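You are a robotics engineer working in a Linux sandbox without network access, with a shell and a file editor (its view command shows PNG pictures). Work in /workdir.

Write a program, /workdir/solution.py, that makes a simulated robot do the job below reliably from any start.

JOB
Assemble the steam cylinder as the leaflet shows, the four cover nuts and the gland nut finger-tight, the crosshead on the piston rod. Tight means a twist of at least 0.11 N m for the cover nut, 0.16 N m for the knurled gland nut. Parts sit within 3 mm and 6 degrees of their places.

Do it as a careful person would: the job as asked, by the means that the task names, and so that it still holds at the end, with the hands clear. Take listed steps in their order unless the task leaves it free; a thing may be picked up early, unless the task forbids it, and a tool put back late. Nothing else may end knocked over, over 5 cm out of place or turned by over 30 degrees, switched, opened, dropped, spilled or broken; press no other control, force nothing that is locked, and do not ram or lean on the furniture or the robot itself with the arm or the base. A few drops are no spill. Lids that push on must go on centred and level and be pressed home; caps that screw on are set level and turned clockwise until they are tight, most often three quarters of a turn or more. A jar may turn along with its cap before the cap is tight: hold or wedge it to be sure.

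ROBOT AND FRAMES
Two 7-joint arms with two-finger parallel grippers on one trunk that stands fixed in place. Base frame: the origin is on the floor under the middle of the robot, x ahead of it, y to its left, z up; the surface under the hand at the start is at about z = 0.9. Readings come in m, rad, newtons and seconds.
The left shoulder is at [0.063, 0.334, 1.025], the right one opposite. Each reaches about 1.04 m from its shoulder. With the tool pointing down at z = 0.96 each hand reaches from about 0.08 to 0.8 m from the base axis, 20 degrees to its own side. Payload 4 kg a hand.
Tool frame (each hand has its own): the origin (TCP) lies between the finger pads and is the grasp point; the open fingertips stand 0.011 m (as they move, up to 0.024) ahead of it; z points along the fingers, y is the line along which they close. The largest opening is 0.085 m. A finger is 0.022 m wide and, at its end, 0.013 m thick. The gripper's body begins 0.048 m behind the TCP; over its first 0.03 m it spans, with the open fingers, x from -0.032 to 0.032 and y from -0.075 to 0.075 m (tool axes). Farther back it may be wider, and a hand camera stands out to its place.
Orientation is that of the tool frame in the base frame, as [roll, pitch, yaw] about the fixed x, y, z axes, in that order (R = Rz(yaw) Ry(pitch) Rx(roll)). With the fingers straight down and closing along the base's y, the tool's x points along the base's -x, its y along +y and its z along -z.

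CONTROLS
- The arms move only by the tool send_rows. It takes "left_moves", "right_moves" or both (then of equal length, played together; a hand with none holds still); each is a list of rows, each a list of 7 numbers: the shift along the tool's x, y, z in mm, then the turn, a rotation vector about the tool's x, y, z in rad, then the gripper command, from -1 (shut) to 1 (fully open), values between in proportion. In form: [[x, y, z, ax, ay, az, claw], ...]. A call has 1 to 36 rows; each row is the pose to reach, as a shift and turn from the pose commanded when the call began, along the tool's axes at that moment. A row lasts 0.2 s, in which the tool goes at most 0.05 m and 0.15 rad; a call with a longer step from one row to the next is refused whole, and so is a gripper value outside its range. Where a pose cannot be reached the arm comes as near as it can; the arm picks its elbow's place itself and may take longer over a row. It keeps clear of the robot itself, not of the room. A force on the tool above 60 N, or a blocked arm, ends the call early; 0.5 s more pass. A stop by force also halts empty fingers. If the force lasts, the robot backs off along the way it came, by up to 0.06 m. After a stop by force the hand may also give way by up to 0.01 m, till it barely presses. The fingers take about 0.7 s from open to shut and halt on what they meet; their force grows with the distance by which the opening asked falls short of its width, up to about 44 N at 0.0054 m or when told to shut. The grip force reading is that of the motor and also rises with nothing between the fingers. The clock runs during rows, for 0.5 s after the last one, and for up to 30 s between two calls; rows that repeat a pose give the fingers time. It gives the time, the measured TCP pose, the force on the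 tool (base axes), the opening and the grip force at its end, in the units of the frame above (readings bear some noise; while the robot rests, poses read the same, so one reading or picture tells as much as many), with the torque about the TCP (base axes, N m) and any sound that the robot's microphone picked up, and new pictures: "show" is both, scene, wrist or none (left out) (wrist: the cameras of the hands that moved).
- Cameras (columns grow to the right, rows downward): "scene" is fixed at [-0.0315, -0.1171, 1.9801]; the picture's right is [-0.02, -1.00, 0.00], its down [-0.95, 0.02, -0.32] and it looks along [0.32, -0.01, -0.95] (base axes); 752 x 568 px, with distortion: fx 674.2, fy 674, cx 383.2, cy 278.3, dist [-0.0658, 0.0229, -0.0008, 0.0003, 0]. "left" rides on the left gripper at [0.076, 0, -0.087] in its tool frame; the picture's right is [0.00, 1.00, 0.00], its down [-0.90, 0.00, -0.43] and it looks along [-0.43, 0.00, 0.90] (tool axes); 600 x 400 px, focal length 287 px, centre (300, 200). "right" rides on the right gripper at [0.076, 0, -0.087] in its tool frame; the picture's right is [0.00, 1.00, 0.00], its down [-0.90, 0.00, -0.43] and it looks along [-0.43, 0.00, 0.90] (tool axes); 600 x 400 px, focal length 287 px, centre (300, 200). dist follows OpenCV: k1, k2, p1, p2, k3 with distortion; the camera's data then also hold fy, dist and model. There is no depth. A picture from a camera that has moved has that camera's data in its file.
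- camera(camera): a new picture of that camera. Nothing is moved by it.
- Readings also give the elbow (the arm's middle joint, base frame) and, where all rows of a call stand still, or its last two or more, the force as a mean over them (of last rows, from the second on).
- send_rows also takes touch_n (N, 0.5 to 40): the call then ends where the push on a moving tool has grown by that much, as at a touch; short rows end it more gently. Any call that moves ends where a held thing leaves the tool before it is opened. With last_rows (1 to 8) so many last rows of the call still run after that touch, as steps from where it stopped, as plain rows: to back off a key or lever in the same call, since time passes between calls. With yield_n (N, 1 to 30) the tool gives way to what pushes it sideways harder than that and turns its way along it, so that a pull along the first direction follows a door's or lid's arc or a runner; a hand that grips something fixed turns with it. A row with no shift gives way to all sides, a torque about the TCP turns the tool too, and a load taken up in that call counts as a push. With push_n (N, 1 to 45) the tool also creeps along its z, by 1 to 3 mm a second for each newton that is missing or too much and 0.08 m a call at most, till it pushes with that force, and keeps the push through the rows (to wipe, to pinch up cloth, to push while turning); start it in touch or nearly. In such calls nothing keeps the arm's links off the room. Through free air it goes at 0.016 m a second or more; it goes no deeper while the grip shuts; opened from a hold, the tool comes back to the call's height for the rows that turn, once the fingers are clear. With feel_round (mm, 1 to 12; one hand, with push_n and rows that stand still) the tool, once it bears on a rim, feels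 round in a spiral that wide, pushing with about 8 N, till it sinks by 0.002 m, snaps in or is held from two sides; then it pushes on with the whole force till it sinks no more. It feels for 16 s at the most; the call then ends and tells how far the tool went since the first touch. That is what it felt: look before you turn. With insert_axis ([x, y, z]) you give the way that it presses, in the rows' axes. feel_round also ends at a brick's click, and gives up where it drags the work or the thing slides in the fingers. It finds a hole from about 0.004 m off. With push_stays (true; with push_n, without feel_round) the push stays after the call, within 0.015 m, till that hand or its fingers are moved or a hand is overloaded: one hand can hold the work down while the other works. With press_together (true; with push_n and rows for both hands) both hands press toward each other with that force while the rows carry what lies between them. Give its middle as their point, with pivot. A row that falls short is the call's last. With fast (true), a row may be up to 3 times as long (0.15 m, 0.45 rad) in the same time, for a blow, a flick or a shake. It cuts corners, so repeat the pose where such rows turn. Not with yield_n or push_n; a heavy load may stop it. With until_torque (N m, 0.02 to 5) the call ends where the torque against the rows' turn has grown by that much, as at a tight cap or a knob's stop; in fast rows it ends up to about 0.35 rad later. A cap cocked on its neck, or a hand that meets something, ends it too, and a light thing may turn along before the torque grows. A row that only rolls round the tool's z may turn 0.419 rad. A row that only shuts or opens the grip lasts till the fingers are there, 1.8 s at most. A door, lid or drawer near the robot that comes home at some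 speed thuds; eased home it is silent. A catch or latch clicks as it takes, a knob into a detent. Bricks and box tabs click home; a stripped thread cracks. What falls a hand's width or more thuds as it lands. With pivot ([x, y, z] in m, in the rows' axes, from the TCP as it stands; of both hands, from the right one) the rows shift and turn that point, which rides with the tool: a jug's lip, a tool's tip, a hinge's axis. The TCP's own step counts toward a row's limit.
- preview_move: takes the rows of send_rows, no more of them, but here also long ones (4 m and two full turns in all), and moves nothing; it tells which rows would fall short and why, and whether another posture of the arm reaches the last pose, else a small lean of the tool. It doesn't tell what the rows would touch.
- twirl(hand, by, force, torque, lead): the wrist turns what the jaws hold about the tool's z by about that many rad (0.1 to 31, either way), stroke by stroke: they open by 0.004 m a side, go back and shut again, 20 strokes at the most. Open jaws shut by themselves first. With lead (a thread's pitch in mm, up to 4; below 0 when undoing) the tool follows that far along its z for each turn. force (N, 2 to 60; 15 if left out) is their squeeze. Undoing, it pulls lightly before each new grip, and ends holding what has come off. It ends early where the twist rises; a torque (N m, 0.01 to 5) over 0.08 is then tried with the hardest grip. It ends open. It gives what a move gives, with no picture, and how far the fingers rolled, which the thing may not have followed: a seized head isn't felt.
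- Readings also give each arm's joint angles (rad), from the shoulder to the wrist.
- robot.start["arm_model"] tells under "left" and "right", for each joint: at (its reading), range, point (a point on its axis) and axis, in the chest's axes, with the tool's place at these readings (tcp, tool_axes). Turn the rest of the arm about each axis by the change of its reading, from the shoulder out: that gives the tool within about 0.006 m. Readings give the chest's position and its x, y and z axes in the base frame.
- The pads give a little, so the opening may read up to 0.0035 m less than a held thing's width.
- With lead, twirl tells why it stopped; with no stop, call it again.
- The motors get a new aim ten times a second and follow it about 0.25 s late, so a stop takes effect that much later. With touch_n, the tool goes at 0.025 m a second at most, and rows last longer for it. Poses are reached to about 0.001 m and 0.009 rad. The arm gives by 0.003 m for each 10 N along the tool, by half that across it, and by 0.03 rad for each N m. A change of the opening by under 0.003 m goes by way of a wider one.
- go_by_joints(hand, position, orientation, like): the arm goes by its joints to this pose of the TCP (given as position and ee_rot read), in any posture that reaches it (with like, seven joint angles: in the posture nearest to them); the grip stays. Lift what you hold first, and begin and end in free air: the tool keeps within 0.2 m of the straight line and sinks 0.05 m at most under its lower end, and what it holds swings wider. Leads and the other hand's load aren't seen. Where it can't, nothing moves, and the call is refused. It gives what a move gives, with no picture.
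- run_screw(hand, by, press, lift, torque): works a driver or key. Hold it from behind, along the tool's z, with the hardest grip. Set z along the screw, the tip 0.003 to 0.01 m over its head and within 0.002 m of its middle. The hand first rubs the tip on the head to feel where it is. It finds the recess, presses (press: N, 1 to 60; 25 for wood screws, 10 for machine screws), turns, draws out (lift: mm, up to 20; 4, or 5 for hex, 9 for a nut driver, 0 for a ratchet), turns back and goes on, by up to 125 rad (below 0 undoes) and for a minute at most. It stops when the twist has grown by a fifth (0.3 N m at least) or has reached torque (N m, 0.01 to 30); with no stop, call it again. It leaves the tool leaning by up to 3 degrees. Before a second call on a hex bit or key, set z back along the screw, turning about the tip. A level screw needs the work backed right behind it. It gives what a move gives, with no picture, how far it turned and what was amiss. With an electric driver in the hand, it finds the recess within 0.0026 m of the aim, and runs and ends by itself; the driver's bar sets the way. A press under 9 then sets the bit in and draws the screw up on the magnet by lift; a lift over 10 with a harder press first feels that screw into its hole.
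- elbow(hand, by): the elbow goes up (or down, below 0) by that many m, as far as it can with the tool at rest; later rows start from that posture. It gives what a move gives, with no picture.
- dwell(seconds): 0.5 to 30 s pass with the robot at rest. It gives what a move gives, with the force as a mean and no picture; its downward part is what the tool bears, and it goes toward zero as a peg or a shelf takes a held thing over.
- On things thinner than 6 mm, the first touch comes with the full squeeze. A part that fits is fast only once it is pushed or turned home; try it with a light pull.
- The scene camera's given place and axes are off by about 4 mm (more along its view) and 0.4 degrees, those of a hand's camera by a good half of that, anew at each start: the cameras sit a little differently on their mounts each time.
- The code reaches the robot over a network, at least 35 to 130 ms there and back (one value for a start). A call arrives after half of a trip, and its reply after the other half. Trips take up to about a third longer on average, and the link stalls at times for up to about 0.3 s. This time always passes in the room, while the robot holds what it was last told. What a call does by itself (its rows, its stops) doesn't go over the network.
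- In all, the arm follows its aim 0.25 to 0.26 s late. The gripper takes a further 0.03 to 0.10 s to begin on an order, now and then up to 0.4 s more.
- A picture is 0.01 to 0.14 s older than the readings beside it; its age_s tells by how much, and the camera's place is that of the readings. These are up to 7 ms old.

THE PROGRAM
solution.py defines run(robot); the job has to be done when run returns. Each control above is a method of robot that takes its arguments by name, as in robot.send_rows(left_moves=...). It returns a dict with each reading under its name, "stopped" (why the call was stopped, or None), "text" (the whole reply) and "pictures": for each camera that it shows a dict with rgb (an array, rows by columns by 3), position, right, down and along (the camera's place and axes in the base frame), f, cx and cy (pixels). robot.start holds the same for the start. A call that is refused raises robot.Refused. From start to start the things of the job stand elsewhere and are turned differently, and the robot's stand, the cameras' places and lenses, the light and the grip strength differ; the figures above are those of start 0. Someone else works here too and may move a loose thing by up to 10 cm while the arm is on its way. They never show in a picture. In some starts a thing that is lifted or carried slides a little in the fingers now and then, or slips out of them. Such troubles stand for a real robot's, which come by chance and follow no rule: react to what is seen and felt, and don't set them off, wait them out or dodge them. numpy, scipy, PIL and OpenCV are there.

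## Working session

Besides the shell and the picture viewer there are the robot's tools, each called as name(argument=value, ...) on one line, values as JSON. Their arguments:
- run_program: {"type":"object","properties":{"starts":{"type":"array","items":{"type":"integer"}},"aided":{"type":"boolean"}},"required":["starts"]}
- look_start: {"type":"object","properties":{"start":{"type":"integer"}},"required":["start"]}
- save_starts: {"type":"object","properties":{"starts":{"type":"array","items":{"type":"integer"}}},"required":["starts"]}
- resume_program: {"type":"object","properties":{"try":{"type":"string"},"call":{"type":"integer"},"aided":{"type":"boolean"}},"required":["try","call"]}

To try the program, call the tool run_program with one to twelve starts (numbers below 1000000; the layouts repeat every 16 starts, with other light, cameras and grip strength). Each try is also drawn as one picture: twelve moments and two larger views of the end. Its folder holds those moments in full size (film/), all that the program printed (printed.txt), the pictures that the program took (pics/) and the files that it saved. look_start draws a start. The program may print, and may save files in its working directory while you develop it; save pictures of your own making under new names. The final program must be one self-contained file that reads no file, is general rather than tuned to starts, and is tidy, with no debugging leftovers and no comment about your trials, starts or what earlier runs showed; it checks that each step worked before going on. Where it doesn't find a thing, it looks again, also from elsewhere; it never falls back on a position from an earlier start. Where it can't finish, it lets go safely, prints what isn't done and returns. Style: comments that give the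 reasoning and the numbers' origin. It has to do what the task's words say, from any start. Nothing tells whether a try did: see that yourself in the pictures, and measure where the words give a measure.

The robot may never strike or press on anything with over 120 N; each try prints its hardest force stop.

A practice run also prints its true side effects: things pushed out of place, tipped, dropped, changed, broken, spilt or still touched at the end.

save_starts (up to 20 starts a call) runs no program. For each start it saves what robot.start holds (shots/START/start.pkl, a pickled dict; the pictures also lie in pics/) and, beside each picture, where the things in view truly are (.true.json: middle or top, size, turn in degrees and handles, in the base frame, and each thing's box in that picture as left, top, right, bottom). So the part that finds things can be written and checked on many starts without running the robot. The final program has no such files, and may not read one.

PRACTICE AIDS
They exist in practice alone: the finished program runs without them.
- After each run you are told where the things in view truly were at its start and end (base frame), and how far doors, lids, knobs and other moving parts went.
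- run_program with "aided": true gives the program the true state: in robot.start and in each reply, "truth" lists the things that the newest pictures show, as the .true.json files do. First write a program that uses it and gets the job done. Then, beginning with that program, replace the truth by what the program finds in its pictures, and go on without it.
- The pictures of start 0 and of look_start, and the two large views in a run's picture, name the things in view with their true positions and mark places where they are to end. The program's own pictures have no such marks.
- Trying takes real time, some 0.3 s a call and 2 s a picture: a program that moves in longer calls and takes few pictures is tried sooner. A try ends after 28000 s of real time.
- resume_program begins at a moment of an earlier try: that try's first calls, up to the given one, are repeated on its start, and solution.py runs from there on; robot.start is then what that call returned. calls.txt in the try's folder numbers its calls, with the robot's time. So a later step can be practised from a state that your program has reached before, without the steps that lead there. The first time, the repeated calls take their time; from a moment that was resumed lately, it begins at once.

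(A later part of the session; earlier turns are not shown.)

run_program(starts=[205,219,210,207,217,220,209,213], aided=true)

```text
start 205: the program ran to its end; ended at 898 s after 379 calls; force stops 0; side effects: ink pad was pushed out of place; picture: runs/030_start205/film.png
truly, at the start (base frame, m): piston with rod middle [0.544, 0.007, 0.972], turned 99.0 degrees; copper gasket middle [0.311, 0.21, 0.915], turned -90.0 degrees; back cover middle [0.52, 0.341, 0.922], turned -129.0 degrees; neck bush middle [0.525, 0.103, 0.904], turned 15.0 degrees; packing ring middle [0.294, 0.079, 0.904], turned 85.0 degrees; packing ring middle [0.267, -0.033, 0.904], turned -32.0 degrees; crosshead middle [0.312, -0.447, 0.927], turned 14.0 degrees; cover nut middle [0.468, -0.051, 0.909], turned -70.0 degrees; cover nut middle [0.309, -0.236, 0.912], turned 14.0 degrees; cover nut middle [0.313, -0.323, 0.912], turned 91.0 degrees; knurled gland nut middle [0.318, -0.378, 0.908], turned 6.0 degrees; cylinder leaflet middle [0.502, -0.33, 1.033], turned -90.0 degrees; job card middle [0.686, 0.03, 0.9], turned -84.0 degrees; ink pad middle [0.686, -0.14, 0.908], turned -90.0 degrees; steel parts dish middle [0.726, 0.2, 0.921], turned -90.0 degrees; rubber stamp middle [0.686, -0.27, 0.939], turned -90.0 degrees
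truly, at the end (base frame, m): piston with rod middle [0.406, 0.03, 0.995], turned 113.0 degrees; copper gasket middle [0.406, 0.029, 1.001], turned -90.0 degrees; back cover middle [0.406, 0.03, 1.02], turned 180.0 degrees; neck bush middle [0.525, 0.103, 0.904], turned 15.0 degrees; packing ring middle [0.294, 0.079, 0.904], turned 85.0 degrees; packing ring middle [0.267, -0.033, 0.904], turned -32.0 degrees; crosshead middle [0.312, -0.447, 0.927], turned 14.0 degrees; cover nut middle [0.454, -0.077, 0.904], turned -76.0 degrees; cover nut middle [0.426, -0.078, 0.904], turned 50.0 degrees; cover nut middle [0.309, -0.236, 0.912], turned 14.0 degrees; cover nut middle [0.313, -0.323, 0.912], turned 91.0 degrees; knurled gland nut middle [0.318, -0.378, 0.908], turned 6.0 degrees; vice jaw middle [0.211, 0.47, 0.97], slid to 0.0 (shut 0.0, open 0.08); vice screw bar middle [0.136, 0.47, 0.946], turned to 0.0 degrees (shut 0.0, open 200.0); chip brush middle [0.386, -0.71, 0.908], turned 5.0 degrees
truly, parts that move: vice jaw slides from 0 (shut) to 80 (open) mm: 0 at the start, 0 to 0 on the way, 0 at the end; vice screw bar turns from 0 (shut) to 200 (open) degrees: 0 at the start, 0 to 0 on the way, 0 at the end; second fitting bench drawer slides from 0 (shut) to 445 (open) mm: 0 at the start, 0 to 0 on the way, 0 at the end; left fitting bench drawer slides from 0 (shut) to 445 (open) mm: 0 at the start, 0 to 0 on the way, 0 at the end
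[80] done: finding the things
[159] done: gasket
[202] done: piston
[233] trying again: the hand met something on its way to the cover nut
[291] trying again: the hand met something on its way to the cover nut
[331] trying again: the hand met something on its way to the cover nut
[574] done: room round the cylinder
[636] done: back cover
[650] trying again: the fingers could not get round the cover nut
[688] trying again: the fingers could not get round the cover nut
[726] trying again: the fingers could not get round the cover nut
[756] trying again: the fingers could not get round the cover nut
[789] trying again: the fingers could not get round the cover nut
[824] trying again: the fingers could not get round the cover nut
[853] trying again: the fingers could not get round the cover nut
[888] trying again: the fingers could not get round the cover nut
[888] giving up: the fingers could not get round the cover nut. Not done: cover nut 1, cover nut 2, cover nut 3, cover nut 4, neck bush, packing ring 1, packing ring 2, gland nut, crosshead

start 219: the program ran to its end; ended at 1649 s after 903 calls; force stops 0; side effects: none; picture: runs/030_start219/film.png
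truly, at the start (base frame, m): piston with rod middle [0.537, 0.268, 0.972], turned 158.0 degrees; copper gasket middle [0.257, 0.41, 0.915], turned -88.0 degrees; back cover middle [0.414, 0.459, 0.922], turned -166.0 degrees; neck bush middle [0.388, 0.159, 0.914], turned -105.0 degrees; packing ring middle [0.247, 0.284, 0.904], turned 134.0 degrees; packing ring middle [0.464, 0.291, 0.904], turned -169.0 degrees; crosshead middle [0.251, -0.179, 0.927], turned -82.0 degrees; cover nut middle [0.434, 0.111, 0.904], turned -131.0 degrees; cover nut middle [0.229, -0.13, 0.909], turned -9.0 degrees; cover nut middle [0.445, 0.167, 0.904], turned -101.0 degrees; cover nut middle [0.223, 0.151, 0.904], turned 53.0 degrees; knurled gland nut middle [0.232, -0.299, 0.908], turned -150.0 degrees; cylinder leaflet middle [0.452, -0.13, 1.033], turned -90.0 degrees; rubber stamp middle [0.636, -0.07, 0.939], turned -90.0 degrees; ink pad middle [0.636, 0.06, 0.908], turned -90.0 degrees; pipe wrench middle [0.803, -0.07, 1.241], turned -161.0 degrees
truly, at the end (base frame, m): copper gasket middle [0.356, 0.229, 1.001], turned 180.0 degrees; back cover middle [0.356, 0.229, 1.02], turned 180.0 degrees; crosshead middle [0.355, 0.23, 1.078], turned -90.0 degrees; cover nut middle [0.321, 0.195, 1.017], turned -122.0 degrees; cover nut middle [0.391, 0.195, 1.017], turned -37.0 degrees; cover nut middle [0.321, 0.265, 1.017], turned 144.0 degrees; cover nut middle [0.391, 0.265, 1.017], turned -125.0 degrees; knurled gland nut middle [0.356, 0.229, 1.041], turned -17.0 degrees; vice jaw middle [0.161, 0.67, 0.97], slid to 0.0 (shut 0.0, open 0.08); vice screw bar middle [0.086, 0.67, 0.946], turned to 0.0 degrees (shut 0.0, open 200.0); chip brush middle [0.336, -0.51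, 0.908], turned 5.0 degrees; safety goggles middle [0.286, -0.77, 0.937], turned -80.0 degrees
truly, parts that move: bench grinder wheels turns from 0 (shut) to 180 (open) degrees: 0 at the start, 0 to 0 on the way, 0 at the end; second fitting bench drawer slides from 0 (shut) to 445 (open) mm: 0 at the start, 0 to 0 on the way, 0 at the end; vice jaw slides from 0 (shut) to 80 (open) mm: 0 at the start, 0 to 0 on the way, 0 at the end; left fitting bench drawer slides from 0 (shut) to 445 (open) mm: 0 at the start, 0 to 0 on the way, 0 at the end; vice screw bar turns from 0 (shut) to 200 (open) degrees: 0 at the start, 0 to 0 on the way, 0 at the end; bench lamp switch slides from 0 (shut) to 2 (open) mm: -0 at the start, -0 to -0 on the way, -0 at the end; third fitting bench drawer slides from 0 (shut) to 445 (open) mm: 0 at the start, 0 to 0 on the way, 0 at the end
[90] done: finding the things
[161] done: gasket
[202] done: piston
[390] done: room round the cylinder
[439] done: back cover
[627] done: cover nut 1
[819] done: cover nut 2
[1014] done: cover nut 3
[1248] done: cover nut 4
[1278] done: neck bush
[1310] done: packing ring 1
[1346] done: packing ring 2
[1364] trying again: the gland nut has slipped out of the fingers
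[1412] trying again: the gland nut has slipped out of the fingers
[1607] done: gland nut
[1642] done: crosshead

start 210: the program ran to its end; ended at 1322 s after 754 calls; force stops 0; side effects: none; picture: runs/030_start210/film.png
truly, at the start (base frame, m): piston with rod middle [0.489, 0.339, 0.972], turned -61.0 degrees; copper gasket middle [0.261, 0.41, 0.915], turned -90.0 degrees; back cover middle [0.472, 0.594, 0.922], turned -6.0 degrees; neck bush middle [0.305, -0.206, 0.904], turned -103.0 degrees; packing ring middle [0.209, 0.218, 0.904], turned 24.0 degrees; packing ring middle [0.321, -0.151, 0.904], turned 133.0 degrees; crosshead middle [0.338, 0.048, 0.926], turned -1.0 degrees; cover nut middle [0.207, 0.138, 0.904], turned 96.0 degrees; cover nut middle [0.264, -0.083, 0.912], turned 154.0 degrees; cover nut middle [0.369, 0.149, 0.909], turned -84.0 degrees; knurled gland nut middle [0.251, -0.181, 0.908], turned -94.0 degrees; cylinder leaflet middle [0.456, -0.132, 1.033], turned -91.0 degrees; ink pad middle [0.636, 0.06, 0.908], turned -90.0 degrees; pipe wrench middle [0.803, -0.07, 1.241], turned -161.0 degrees; second fitting bench drawer middle [0.368, -0.073, 0.777], slid to 0.0 (shut 0.0, open 0.445)
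truly, at the end (base frame, m): piston with rod middle [0.356, 0.23, 0.995], turned -83.0 degrees; copper gasket middle [0.356, 0.23, 1.001], turned -179.0 degrees; back cover middle [0.355, 0.23, 1.02], turned -90.0 degrees; neck bush middle [0.355, 0.23, 1.021], turned -60.0 degrees; packing ring middle [0.209, 0.218, 0.904], turned 24.0 degrees; packing ring middle [0.321, -0.151, 0.904], turned 133.0 degrees; crosshead middle [0.338, 0.048, 0.926], turned -1.0 degrees; cover nut middle [0.321, 0.195, 1.017], turned 119.0 degrees; cover nut middle [0.321, 0.265, 1.017], turned 138.0 degrees; cover nut middle [0.391, 0.265, 1.017], turned 111.0 degrees; cover nut middle [0.391, 0.195, 1.017], turned -102.0 degrees; knurled gland nut middle [0.251, -0.181, 0.908], turned -94.0 degrees; vice jaw middle [0.161, 0.67, 0.97], slid to 0.0 (shut 0.0, open 0.08); vice screw bar middle [0.086, 0.67, 0.946], turned to 0.0 degrees (shut 0.0, open 200.0); chip brush middle [0.336, -0.51, 0.908], turned 5.0 degrees; safety goggles middle [0.286, -0.77, 0.937], turned -80.0 degrees
truly, parts that move: second fitting bench drawer slides from 0 (shut) to 445 (open) mm: 0 at the start, 0 to 0 on the way, 0 at the end; bench grinder wheels turns from 0 (shut) to 180 (open) degrees: 0 at the start, 0 to 0 on the way, 0 at the end; vice jaw slides from 0 (shut) to 80 (open) mm: 0 at the start, 0 to 0 on the way, 0 at the end; left fitting bench drawer slides from 0 (shut) to 445 (open) mm: 0 at the start, 0 to 0 on the way, 0 at the end; vice screw bar turns from 0 (shut) to 200 (open) degrees: 0 at the start, 0 to 0 on the way, 0 at the end
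[85] done: finding the things
[161] done: gasket
[211] done: piston
[236] trying again: the fingers shut to 0 mm on the cover nut
[336] done: room round the cylinder
[457] done: back cover
[649] done: cover nut 1
[836] done: cover nut 2
[1023] done: cover nut 3
[1282] done: cover nut 4
[1316] giving up: the packing stands 5 mm out of the stuffing box. Not done: neck bush, packing ring 1, packing ring 2, gland nut, crosshead

start 207: the program ran to its end; ended at 1531 s after 883 calls; force stops 0; side effects: none; picture: runs/030_start207/film.png
truly, at the start (base frame, m): piston with rod middle [0.381, 0.333, 0.972], turned 175.0 degrees; copper gasket middle [0.361, 0.21, 0.915], turned -90.0 degrees; back cover middle [0.529, 0.262, 0.922], turned -135.0 degrees; neck bush middle [0.484, -0.073, 0.904], turned -145.0 degrees; packing ring middle [0.346, 0.052, 0.904], turned -38.0 degrees; packing ring middle [0.608, -0.067, 0.904], turned -101.0 degrees; crosshead middle [0.379, -0.364, 0.913], turned 11.0 degrees; cover nut middle [0.621, 0.065, 0.904], turned 134.0 degrees; cover nut middle [0.393, -0.415, 0.904], turned -37.0 degrees; cover nut middle [0.299, -0.032, 0.904], turned -176.0 degrees; cover nut middle [0.339, -0.03, 0.904], turned -55.0 degrees; knurled gland nut middle [0.315, -0.46, 0.908], turned 149.0 degrees; cylinder leaflet middle [0.552, -0.33, 1.033], turned -90.0 degrees; vice jaw middle [0.261, 0.47, 0.97], slid to 0.0 (shut 0.0, open 0.08); left fitting bench drawer middle [0.468, 0.281, 0.777], slid to 0.0 (shut 0.0, open 0.445); second fitting bench drawer middle [0.467, -0.273, 0.777], slid to 0.0 (shut 0.0, open 0.445)
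truly, at the end (base frame, m): copper gasket middle [0.456, 0.031, 1.001], turned -90.0 degrees; back cover middle [0.457, 0.031, 1.02], turned 180.0 degrees; crosshead middle [0.456, 0.031, 1.078], turned 90.0 degrees; cover nut middle [0.421, 0.065, 1.017], turned 23.0 degrees; cover nut middle [0.491, -0.005, 1.017], turned 7.0 degrees; cover nut middle [0.421, -0.005, 1.017], turned -126.0 degrees; cover nut middle [0.491, 0.065, 1.017], turned 176.0 degrees; knurled gland nut middle [0.457, 0.031, 1.041], turned -107.0 degrees; vice jaw middle [0.261, 0.47, 0.97], slid to 0.0 (shut 0.0, open 0.08); vice screw bar middle [0.186, 0.47, 0.946], turned to 0.0 degrees (shut 0.0, open 200.0); chip brush middle [0.436, -0.71, 0.908], turned 5.0 degrees
truly, parts that move: vice jaw slides from 0 (shut) to 80 (open) mm: 0 at the start, 0 to 0 on the way, 0 at the end; left fitting bench drawer slides from 0 (shut) to 445 (open) mm: 0 at the start, 0 to 0 on the way, 0 at the end; second fitting bench drawer slides from 0 (shut) to 445 (open) mm: 0 at the start, 0 to 0 on the way, 0 at the end; vice screw bar turns from 0 (shut) to 200 (open) degrees: 0 at the start, 0 to 0 on the way, 0 at the end
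[78] done: finding the things
[153] done: gasket
[195] done: piston
[251] done: room round the cylinder
[290] done: back cover
[478] done: cover nut 1
[670] done: cover nut 2
[844] done: cover nut 3
[1083] done: cover nut 4
[1112] done: neck bush
[1142] done: packing ring 1
[1199] done: packing ring 2
[1387] done: gland nut
[1524] done: crosshead

start 217: the program ran to its end; ended at 1499 s after 888 calls; force stops 0; side effects: none; picture: runs/030_start217/film.png
truly, at the start (base frame, m): piston with rod middle [0.502, 0.422, 0.972], turned -122.0 degrees; copper gasket middle [0.356, 0.407, 0.915], turned -89.0 degrees; back cover middle [0.585, 0.571, 0.922], turned 110.0 degrees; neck bush middle [0.345, 0.206, 0.904], turned -48.0 degrees; packing ring middle [0.412, 0.074, 0.912], turned 50.0 degrees; packing ring middle [0.58, 0.18, 0.904], turned 5.0 degrees; crosshead middle [0.338, 0.146, 0.927], turned 162.0 degrees; cover nut middle [0.447, 0.302, 0.914], turned -157.0 degrees; cover nut middle [0.421, -0.004, 0.908], turned 42.0 degrees; cover nut middle [0.475, 0.117, 0.904], turned 64.0 degrees; cover nut middle [0.422, -0.079, 0.904], turned 174.0 degrees; knurled gland nut middle [0.338, -0.188, 0.908], turned -73.0 degrees; cylinder leaflet middle [0.552, -0.13, 1.033], turned -90.0 degrees; vice jaw middle [0.261, 0.67, 0.97], slid to 0.0 (shut 0.0, open 0.08); ink pad middle [0.736, 0.06, 0.908], turned -90.0 degrees; vice screw bar middle [0.186, 0.67, 0.946], turned to 0.0 degrees (shut 0.0, open 200.0)
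truly, at the end (base frame, m): copper gasket middle [0.456, 0.229, 1.001], turned 180.0 degrees; back cover middle [0.456, 0.229, 1.02], turned 90.0 degrees; crosshead middle [0.456, 0.229, 1.078], turned -90.0 degrees; cover nut middle [0.421, 0.195, 1.017], turned 178.0 degrees; cover nut middle [0.421, 0.265, 1.017], turned -159.0 degrees; cover nut middle [0.491, 0.195, 1.017], turned -34.0 degrees; knurled gland nut middle [0.456, 0.229, 1.041], turned 13.0 degrees; vice jaw middle [0.261, 0.67, 0.97], slid to 0.0 (shut 0.0, open 0.08); safety goggles middle [0.386, -0.77, 0.937], turned -80.0 degrees; chip brush middle [0.436, -0.51, 0.908], turned 5.0 degrees
truly, parts that move: vice jaw slides from 0 (shut) to 80 (open) mm: 0 at the start, 0 to 0 on the way, 0 at the end; vice screw bar turns from 0 (shut) to 200 (open) degrees: 0 at the start, 0 to 0 on the way, 0 at the end; second fitting bench drawer slides from 0 (shut) to 445 (open) mm: 0 at the start, 0 to 0 on the way, 0 at the end; left fitting bench drawer slides from 0 (shut) to 445 (open) mm: 0 at the start, 0 to 0 on the way, 0 at the end
[86] done: finding the things
[155] done: gasket
[208] done: piston
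[297] done: room round the cylinder
[349] done: back cover
[570] done: cover nut 1
[783] done: cover nut 2
[1006] done: cover nut 3
[1215] done: cover nut 4
[1224] trying again: the neck bush is not where it was
[1273] done: neck bush
[1302] done: packing ring 1
[1334] done: packing ring 2
[1448] done: gland nut
[1490] done: crosshead

start 220: the program ran to its end; ended at 1449 s after 847 calls; force stops 0; side effects: none; picture: runs/030_start220/film.png
truly, at the start (base frame, m): piston with rod middle [0.608, 0.169, 0.972], turned 16.0 degrees; copper gasket middle [0.361, 0.36, 0.915], turned -90.0 degrees; back cover middle [0.551, 0.463, 0.922], turned 144.0 degrees; neck bush middle [0.402, -0.243, 0.904], turned 4.0 degrees; packing ring middle [0.308, 0.188, 0.904], turned -95.0 degrees; packing ring middle [0.392, 0.085, 0.904], turned -106.0 degrees; crosshead middle [0.413, -0.311, 0.927], turned -110.0 degrees; cover nut middle [0.339, -0.343, 0.904], turned 50.0 degrees; cover nut middle [0.518, 0.141, 0.914], turned -173.0 degrees; cover nut middle [0.333, 0.136, 0.904], turned 122.0 degrees; cover nut middle [0.62, 0.102, 0.904], turned 84.0 degrees; knurled gland nut middle [0.33, -0.24, 0.908], turned 39.0 degrees; cylinder leaflet middle [0.552, -0.18, 1.033], turned -90.0 degrees; second fitting bench drawer middle [0.468, -0.123, 0.777], slid to 0.0 (shut 0.0, open 0.445)
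truly, at the end (base frame, m): copper gasket middle [0.457, 0.18, 1.001], turned -90.0 degrees; back cover middle [0.456, 0.18, 1.02], turned -180.0 degrees; crosshead middle [0.456, 0.179, 1.078], turned -90.0 degrees; cover nut middle [0.491, 0.145, 1.017], turned -156.0 degrees; cover nut middle [0.421, 0.145, 1.017], turned -123.0 degrees; cover nut middle [0.491, 0.215, 1.017], turned -8.0 degrees; cover nut middle [0.421, 0.215, 1.017], turned -57.0 degrees; knurled gland nut middle [0.456, 0.18, 1.041], turned -142.0 degrees; vice jaw middle [0.261, 0.62, 0.97], slid to 0.0 (shut 0.0, open 0.08); chip brush middle [0.436, -0.56, 0.908], turned 5.0 degrees; safety goggles middle [0.386, -0.82, 0.937], turned -80.0 degrees
truly, parts that move: second fitting bench drawer slides from 0 (shut) to 445 (open) mm: 0 at the start, 0 to 0 on the way, 0 at the end; vice jaw slides from 0 (shut) to 80 (open) mm: 0 at the start, 0 to 0 on the way, 0 at the end; left fitting bench drawer slides from 0 (shut) to 445 (open) mm: 0 at the start, 0 to 0 on the way, 0 at the end; vice screw bar turns from 0 (shut) to 200 (open) degrees: 0 at the start, 0 to 0 on the way, 0 at the end; third fitting bench drawer slides from 0 (shut) to 445 (open) mm: 0 at the start, 0 to 0 on the way, 0 at the end
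[74] done: finding the things
[142] done: gasket
[180] done: piston
[290] done: room round the cylinder
[332] done: back cover
[516] done: cover nut 1
[687] done: cover nut 2
[866] done: cover nut 3
[1072] done: cover nut 4
[1161] done: neck bush
[1201] done: packing ring 1
[1237] done: packing ring 2
[1356] done: gland nut
[1443] done: crosshead

start 209: the program ran to its end; ended at 1580 s after 898 calls; force stops 0; side effects: none; picture: runs/030_start209/film.png
truly, at the start (base frame, m): piston with rod middle [0.539, 0.337, 0.972], turned -7.0 degrees; copper gasket middle [0.261, 0.41, 0.915], turned -90.0 degrees; back cover middle [0.472, 0.562, 0.922], turned -148.0 degrees; neck bush middle [0.372, 0.127, 0.904], turned 166.0 degrees; packing ring middle [0.491, 0.151, 0.904], turned -44.0 degrees; packing ring middle [0.481, 0.203, 0.904], turned 169.0 degrees; crosshead middle [0.222, -0.3, 0.927], turned 2.0 degrees; cover nut middle [0.326, -0.01, 0.904], turned 100.0 degrees; cover nut middle [0.307, 0.045, 0.912], turned -120.0 degrees; cover nut middle [0.242, 0.235, 0.904], turned -115.0 degrees; cover nut middle [0.268, -0.081, 0.912], turned 121.0 degrees; knurled gland nut middle [0.221, -0.201, 0.908], turned 147.0 degrees; cylinder leaflet middle [0.452, -0.13, 1.033], turned -90.0 degrees; rubber stamp middle [0.636, -0.07, 0.939], turned -90.0 degrees; ink pad middle [0.636, 0.06, 0.908], turned -90.0 degrees; pipe wrench middle [0.803, -0.07, 1.241], turned -161.0 degrees
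truly, at the end (base frame, m): back cover middle [0.356, 0.229, 1.02], turned 180.0 degrees; crosshead middle [0.356, 0.23, 1.078], turned 90.0 degrees; cover nut middle [0.321, 0.265, 1.017], turned 139.0 degrees; cover nut middle [0.321, 0.195, 1.017], turned -64.0 degrees; cover nut middle [0.391, 0.265, 1.017], turned 115.0 degrees; cover nut middle [0.391, 0.195, 1.017], turned 139.0 degrees; knurled gland nut middle [0.356, 0.229, 1.041], turned -77.0 degrees; vice jaw middle [0.161, 0.67, 0.97], slid to 0.0 (shut 0.0, open 0.08); chip brush middle [0.336, -0.51, 0.908], turned 5.0 degrees; safety goggles middle [0.286, -0.77, 0.937], turned -80.0 degrees; bench grinder wheels middle [0.536, -0.77, 1.025], turned to 0.0 degrees (shut 0.0, open 180.0)
truly, parts that move: bench grinder wheels turns from 0 (shut) to 180 (open) degrees: 0 at the start, 0 to 0 on the way, 0 at the end; second fitting bench drawer slides from 0 (shut) to 445 (open) mm: 0 at the start, 0 to 0 on the way, 0 at the end; vice jaw slides from 0 (shut) to 80 (open) mm: 0 at the start, 0 to 0 on the way, 0 at the end; left fitting bench drawer slides from 0 (shut) to 445 (open) mm: 0 at the start, 0 to 0 on the way, 0 at the end; vice screw bar turns from 0 (shut) to 200 (open) degrees: 0 at the start, 0 to 0 on the way, 0 at the end
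[94] done: finding the things
[159] done: gasket
[201] done: piston
[256] done: room round the cylinder
[271] trying again: the back cover has slipped out of the fingers
[345] done: back cover
[529] done: cover nut 1
[731] done: cover nut 2
[754] trying again: the left arm was stopped on its way: stopped in row 15 (left hand): the held thing left the tool; the commanded pose is now the measured one
[1051] done: cover nut 3
[1245] done: cover nut 4
[1284] done: neck bush
[1316] done: packing ring 1
[1353] done: packing ring 2
[1491] done: gland nut
[1572] done: crosshead

start 213: the program ran to its end; ended at 1123 s after 690 calls; force stops 0; side effects: none; picture: runs/030_start213/film.png
truly, at the start (base frame, m): piston with rod middle [0.642, 0.25, 0.972], turned -154.0 degrees; copper gasket middle [0.347, 0.258, 0.915], turned -92.0 degrees; back cover middle [0.54, 0.383, 0.922], turned 81.0 degrees; neck bush middle [0.311, 0.139, 0.904], turned -127.0 degrees; packing ring middle [0.606, 0.02, 0.904], turned 138.0 degrees; packing ring middle [0.414, -0.316, 0.904], turned -171.0 degrees; crosshead middle [0.396, -0.258, 0.935], turned 37.0 degrees; cover nut middle [0.425, -0.155, 0.904], turned 111.0 degrees; cover nut middle [0.389, 0.147, 0.914], turned -33.0 degrees; cover nut middle [0.342, -0.175, 0.912], turned 24.0 degrees; cover nut middle [0.389, -0.419, 0.904], turned -169.0 degrees; knurled gland nut middle [0.318, -0.333, 0.908], turned 143.0 degrees; cylinder leaflet middle [0.552, -0.28, 1.033], turned -90.0 degrees; vice jaw middle [0.261, 0.52, 0.97], slid to 0.0 (shut 0.0, open 0.08); second fitting bench drawer middle [0.467, -0.223, 0.777], slid to 0.0 (shut 0.0, open 0.445); left fitting bench drawer middle [0.468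, 0.331, 0.777], slid to 0.0 (shut 0.0, open 0.445)
truly, at the end (base frame, m): piston with rod middle [0.456, 0.08, 0.994], turned -161.0 degrees; copper gasket middle [0.456, 0.079, 1.001], turned -90.0 degrees; back cover middle [0.455, 0.08, 1.02], turned 0.0 degrees; neck bush middle [0.456, 0.08, 1.021], turned -128.0 degrees; packing ring middle [0.606, 0.02, 0.904], turned 138.0 degrees; packing ring middle [0.414, -0.316, 0.904], turned -171.0 degrees; crosshead middle [0.396, -0.258, 0.935], turned 37.0 degrees; cover nut middle [0.421, 0.045, 1.017], turned -63.0 degrees; cover nut middle [0.491, 0.115, 1.017], turned 116.0 degrees; cover nut middle [0.421, 0.115, 1.017], turned -37.0 degrees; cover nut middle [0.491, 0.045, 1.017], turned 25.0 degrees; knurled gland nut middle [0.318, -0.333, 0.908], turned 143.0 degrees; vice jaw middle [0.261, 0.52, 0.97], slid to 0.0 (shut 0.0, open 0.08); vice screw bar middle [0.186, 0.52, 0.946], turned to 0.0 degrees (shut 0.0, open 200.0); chip brush middle [0.436, -0.66, 0.908], turned 5.0 degrees
truly, parts that move: vice jaw slides from 0 (shut) to 80 (open) mm: 0 at the start, 0 to 0 on the way, 0 at the end; second fitting bench drawer slides from 0 (shut) to 445 (open) mm: 0 at the start, 0 to 0 on the way, 0 at the end; left fitting bench drawer slides from 0 (shut) to 445 (open) mm: 0 at the start, 0 to 0 on the way, 0 at the end; vice screw bar turns from 0 (shut) to 200 (open) degrees: 0 at the start, 0 to 0 on the way, 0 at the end
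[82] done: finding the things
[172] done: gasket
[218] done: piston
[244] done: room round the cylinder
[284] done: back cover
[452] done: cover nut 1
[664] done: cover nut 2
[844] done: cover nut 3
[1070] done: cover nut 4
[1114] giving up: the packing stands 5 mm out of the stuffing box. Not done: neck bush, packing ring 1, packing ring 2, gland nut, crosshead
```

```bash
cd /workdir; cat src/g_job.py
```

```text
# ------------------------------------------------------------------------------------ the job

# Heights above the bench, measured on the cylinder and by assembling it (m).
FLANGE, STUD_TOP, BORE_BOTTOM, ROD_TOP = 0.100, 0.127, 0.022, 0.167
COVER_SEAT, COVER_TOP, BOX_TOP = 0.098, 0.113, 0.143
NUT_START, GLAND_START, GLAND_SEAT, CROSSHEAD_SEAT = 0.122, 0.139, 0.133, 0.151
PITCH = 1.5 * MM


class Assembly(Station):
    """The steps of the leaflet. Each finds its part in the left hand and leaves the hand clear."""

    def seat(self, height, at=np.zeros(3), yaw=0.0):
        return self.cylinder.frame @ pose(at + height * Z, turn(yaw * Z))

    def bring(self, seats, gate):
        """Carry the held part to 15 mm above the height at which it first meets something, over the
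        handiest of some equally good seats. Gives that seat."""
        arm = self.left

        def tools(seat):
            tool = seat @ np.linalg.inv(arm.held.frame)
            return [shifted(tool, (self.place(0, 0, gate + 0.015) - seat[:3, 3]) * Z), tool]

        for seat in sorted(seats, key=lambda seat: abs(arm.roll_of(tools(seat)[0]) - arm.roll_of(arm.aim))):
            try:
                if arm.reaches(tools(seat)).all() and arm.travel(tools(seat)[0]):
                    if not self.sight_held(arm, HELD):
                        raise Trouble(f"the {arm.held.shape.name} has shifted or tipped in the fingers")
                    return seat
            except Trouble:
                # Lost right above its seat, it may well have fallen into place, as the next check will show.
                if arm.holds() or length((arm.tool - tools(seat)[0])[:2, 3]) > 0.012:
                    raise
                return seat
        raise Trouble(f"there is no clear way to the cylinder with the {arm.held.shape.name}")

    def slide_on(self, seat, gates, force, slack=6 * MM):
        """Lower the held part till its underside is at the seat. `gates` are the heights at which it
        may catch on an edge: just above each the hand is set right, and on one it feels round. It counts
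        as down within `slack`, or in the end within a third of the last gate: it may slide in the fingers."""
        arm, name = self.left, self.left.held.shape.name

        def gap():
            return carried(arm.tool, arm.held.frame[:3, 3])[2] - seat[2, 3]

        def tool(above, yaw=0.0):
            return shifted(seat, above * Z) @ spun(yaw) @ np.linalg.inv(arm.held.frame)

        heights = [self.place(0, 0, gate)[2] - seat[2, 3] for gate in gates]
        try:
            arm.check_hold()
            arm.line(tool(heights[0] + 4 * MM), step=5 * MM, touch_n=force)
            for gate, after in zip(heights, heights[1:] + [-6 * MM]):
                for yaw in np.array([0, 0, 1.2, -1.2]) * DEG:
                    arm.settle(tool(gate + 4 * MM, yaw), arm.held.frame[:3, 3])
                    depth = gap() - after - 4 * MM
                    if arm.touch(-depth * Z, force) and gap() > max(after + 5 * MM, slack):
                        arm.check_hold()
                        arm.feel_round(force + 2)
                        arm.touch(-max(gap() - after - 4 * MM, MM) * Z, force)
                    arm.check_hold()
                    self.note("slide", gate, gap())
                    if gap() < max(after + 6 * MM, slack):
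                        break
                if gap() > max(after + 6 * MM, slack, gate / 3):
                    raise Trouble(f"the {name} sticks {gap() / MM:.0f} mm above its place")
        except Trouble:
            if arm.holds():         # else it may well have fallen into place, as the next check will show
                arm.withdraw(heights[0] + 0.015 - gap())
                raise

    def let_go(self, seat, rise):
        """Open, count the part as fitted, and lift the hand clear."""
        part = Thing(self.left.held.shape, seat)
        self.left.release()
        self.bench.things.append(part)
        self.fitted.append(part)
        self.left.withdraw(rise)
        return part

    def not_fitted(self, part, why):
        """Count a part as lost again; gives the trouble to be raised."""
        self.fitted.remove(part)
        self.bench.things.remove(part)
        return Trouble(f"the {part.shape.name} {why}", part.middle)

    def confirm(self, part):
        """Pictures from two or more sides must show the part within 2 mm and 4 degrees of its seat."""
        views, bearing = [], np.arctan2(*(self.cylinder.middle - part.middle)[1::-1])
        for swing in (-0.8, 0.8, 2.4, -2.4):
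            view = self.left.look_at(part.middle, bearing + swing, 0.22, 35 * DEG)
            views += [view] if view else []
            if len(views) >= 2:
                seen = refine(part, views, self.bench, LEANING)
                self.note("seated", seen, part)
                askew = turn_between(part.frame, seen.frame)[:3 if part.shape.period else 2]
                if (seen.score > FAINT and length(seen.middle - part.middle) < 2 * MM and length(askew) < 4 * DEG
                        and (part.shape is not GASKET or is_reddish(part, views, self.bench))):
                    return
        raise self.not_fitted(part, "does not sit in its place")

    def fit_gasket(self):
        seat = self.bring([self.seat(FLANGE, yaw=quarter * np.pi / 2) for quarter in range(4)], STUD_TOP)
        # The fingertips reach below the gasket and must stop short of the flange, so it drops the rest.
        below = fingertip(self.left.width) - self.left.held.frame[2, 3]
        self.slide_on(shifted(seat, (max(below, 0) + 4 * MM) * Z), [STUD_TOP], 3)
        self.confirm(self.let_go(seat, 0.04))

    def fit_piston(self):
        seat = self.bring([self.seat(BORE_BOTTOM, yaw=yaw) for yaw in np.arange(8) * np.pi / 4], STUD_TOP)
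        self.slide_on(seat, [FLANGE], 8, slack=0.012)
        self.confirm(self.let_go(seat, HOVER))
        self.bench.headroom = self.bench.height + CROSSHEAD.height + 0.015

    def fit_cover(self):
        seat = self.bring([self.seat(COVER_SEAT, yaw=quarter * np.pi / 2) for quarter in range(4)], ROD_TOP)
        self.slide_on(seat, [ROD_TOP, STUD_TOP - 3 * MM], 8, slack=2.5 * MM)
        self.confirm(self.let_go(seat, 0.06))

    def tighten(self, torque):
        """Turn the nut between the open fingers on by small steps, till it resists with `torque`.
        False if it still runs freely, or if the pads ride over its corners first."""
        arm = self.left
        idle = arm.twist(4)
        arm.grip(0.0)
        for step in range(14):
            arm.roll(3 * DEG)
            twist = arm.twist(1) - idle
            self.note("tight", step, idle, twist)
            if twist > torque and arm.twist(5) - idle > torque:
                return True
            if step > 5 and twist < torque / 4:
                break
        return False

    def screw(self, nut, start, sweep, torque):
        """Run the nut down in strokes of `sweep` from the tool pose `start`, tighten it, and lift
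        the hand clear. Gives how far it has gone down its thread."""
        arm, width, turned = self.left, self.left.pinch.width, 0.0
        # If it fell from the fingers on the way down, it may lie under them.
        if length((start - arm.aim)[:3, 3]) > 8 * MM and not arm.line(start, step=2 * MM, touch_n=5):
            arm.withdraw(0.06)
            raise self.not_fitted(nut, "has missed its thread")
        arm.settle(start)
        for stroke in range(int(10 * 2 * np.pi / sweep)):   # the longest thread has six turns
            # A light grip for the first turn, which lets the nut find its thread.
            arm.grip(width - 2.5 * MM if turned < 2 * np.pi else 0.0)
            if not width - 1.5 * MM < arm.width < width + 3.5 * MM:
                break
            # A stop takes effect late, and the hand then swings back: this only finds the seat.
            free = arm.roll(sweep, PITCH * sweep / (2 * np.pi), until_torque=0.15)
            self.note("stroke", stroke, free)
            angle = arm.roll_of(arm.aim) - arm.roll_of(start)
            turned += angle
            arm.grip(width + 8 * MM)
            if not free:
                arm.unwind(start @ spun(angle % (60 * DEG)))        # back by whole faces of a hexagon
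                tight = self.tighten(torque)
                arm.grip(width + 8 * MM)
                if tight:
                    nut.frame = pose(nut.frame[:3, 3], arm.aim[:3, :3] @ FINGERS_DOWN @ turn(np.pi / 2 * Z))
                    arm.withdraw(0.06)
                    return PITCH * turned / (2 * np.pi)
            arm.unwind(start)
        arm.grip(width + 8 * MM)
        arm.withdraw(0.06)
        raise self.not_fitted(nut, "has not taken to its thread")

    def fit_nut(self):
        """The nuts go on crosswise. The knuckles would meet the piston rod if the fingers closed
        toward it, so each stroke runs from 60 degrees before the tangent to 60 degrees past it."""
        arm = self.left
        stud = STUDS[[0, 2, 1, 3][sum(part.shape is NUT for part in self.fitted)]] * MM
        bearing, sweep = np.arctan2(stud[1], stud[0]), 120 * DEG
        starts = [self.seat(COVER_TOP + 3 * MM + fingertip(0.017), stud, bearing + side + sweep / 2)
                  @ pose(rotation=FINGERS_DOWN) for side in (0, np.pi)]
        start = min(starts, key=lambda start: abs(arm.roll_of(start @ spun(sweep / 2))))
        seat = pose(self.place(*stud[:2], NUT_START), start[:3, :3] @ arm.held.frame[:3, :3])
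        self.slide_on(self.bring([seat], STUD_TOP), [STUD_TOP], 3, slack=2.5 * MM)
        nut = self.let_go(shifted(seat, (COVER_TOP - NUT_START) * Z), 0.0)
        if self.screw(nut, start, sweep, 0.19) < NUT_START - COVER_TOP - PITCH:
            self.confirm(nut)

    def fit_packing(self):
        """A bush or ring is taken down the rod to the stuffing box, let fall in, and pressed flush."""
        arm = self.left
        seat = self.bring([self.seat(BOX_TOP, yaw=yaw) for yaw in np.arange(8) * np.pi / 4], ROD_TOP)
        self.slide_on(seat, [ROD_TOP], 3)
        dropped = not arm.holds()
        part = self.let_go(shifted(seat, -0.01 * Z), 0.012)
        if dropped:                 # it has gone down the rod, unless it is to be found elsewhere
            self.bench.things.remove(part)
            known = self.loose()
            for search in (lambda: self.look_round(part.middle), self.look_everywhere):
                search()
                if not self.missing(part.shape) and any(
                        new not in known and new.score > CLEAR for new in self.loose(part.shape)):
                    self.fitted.remove(part)
                    raise Trouble(f"the {part.shape.name} has fallen beside the rod")
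            self.bench.things.append(part)
            return
        arm.grip(0.017)             # just round the rod, over the ring's face
        arm.touch(-0.018 * Z, 8)
        proud = arm.tool[2, 3] - fingertip(arm.width) - seat[2, 3]
        self.note("proud", proud)
        arm.withdraw(0.045)
        if proud > 3 * MM:
            raise Hopeless(f"the packing stands {proud / MM:.0f} mm out of the stuffing box")

    def fit_gland(self):
        arm, sweep = self.left, 280 * DEG
        start = arm.with_roll(self.seat(GLAND_START - 2 * MM + fingertip(0.045)) @ pose(rotation=FINGERS_DOWN),
                              -sweep / 2)
        seat = pose(self.place(0, 0, GLAND_START), start[:3, :3] @ arm.held.frame[:3, :3])
        self.slide_on(self.bring([seat], ROD_TOP), [ROD_TOP - 0.01], 4)
        gland = self.let_go(shifted(seat, (GLAND_SEAT - GLAND_START) * Z), 0.0)
        self.screw(gland, start, sweep, 0.26)
        self.confirm(gland)

    def fit_crosshead(self):
        """The leaflet shows it with its pin hole toward the cylinder's port face."""
        seat = self.bring([self.seat(CROSSHEAD_SEAT, yaw=yaw) for yaw in (np.pi / 2, -np.pi / 2)], ROD_TOP)
        self.slide_on(seat, [ROD_TOP], 6)
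        if self.left.holds():
            self.left.touch(-5 * MM * Z, 12)
        self.confirm(self.let_go(seat, 0.05))

    def clear_surroundings(self):
        """Once the cover is on, the hand no longer fits beside the cylinder: move such parts first."""
        covered = Bench()
        for _ in range(12):
            covered.things = self.bench.things + [Thing(COVER, self.seat(COVER_SEAT))]
            for part in sorted(self.loose(), key=lambda part: -length(part.middle - self.cylinder.middle)):
                if part.shape is not COVER and length((part.middle - self.cylinder.middle)[:2]) < 0.16:
                    grasp = best_grasp([self.left], part, covered, only_square=True)
                    if grasp is None or grasp.cost > 5:
                        self.shift_out(part)
                        break
            else:
                return

    def attempt(self, shape, step):
        """Fetch the part, if any, and do the step; what goes wrong is cleared up and tried again."""
        trouble = None
        for self.tries in range(8):
            try:
                if trouble:
                    self.recover(trouble)
                if shape:
                    self.fetch(shape)
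                return step()
            except Trouble as new:
                trouble = new
                print(f"trying again: {trouble}")
        raise Hopeless(str(trouble))

    def finish(self):
        """Set down what is held and take both hands away."""
        for arm in self.arms:
            try:
                if arm.held and arm.holds():
                    self.set_down(arm)
                arm.park()
            except Exception as fault:
                print(f"while clearing away: {fault}")


def run(robot):
    job = Assembly(robot)
    steps = ([("finding the things", None, job.survey),
              ("gasket", GASKET, job.fit_gasket), ("piston", PISTON, job.fit_piston),
              ("room round the cylinder", None, job.clear_surroundings), ("back cover", COVER, job.fit_cover)]
             + [(f"cover nut {number}", NUT, job.fit_nut) for number in (1, 2, 3, 4)]
             + [("neck bush", BUSH, job.fit_packing)]
             + [(f"packing ring {number}", RING, job.fit_packing) for number in (1, 2)]
             + [("gland nut", GLAND, job.fit_gland), ("crosshead", CROSSHEAD, job.fit_crosshead)])
    try:
        while steps:
            job.attempt(*steps[0][1:])
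            print(f"done: {steps.pop(0)[0]}")
    except Exception as fault:      # whatever it is, the hands are to be emptied and taken away
        print(f"giving up: {fault}. Not done: {', '.join(step[0] for step in steps)}")
    job.finish()
```

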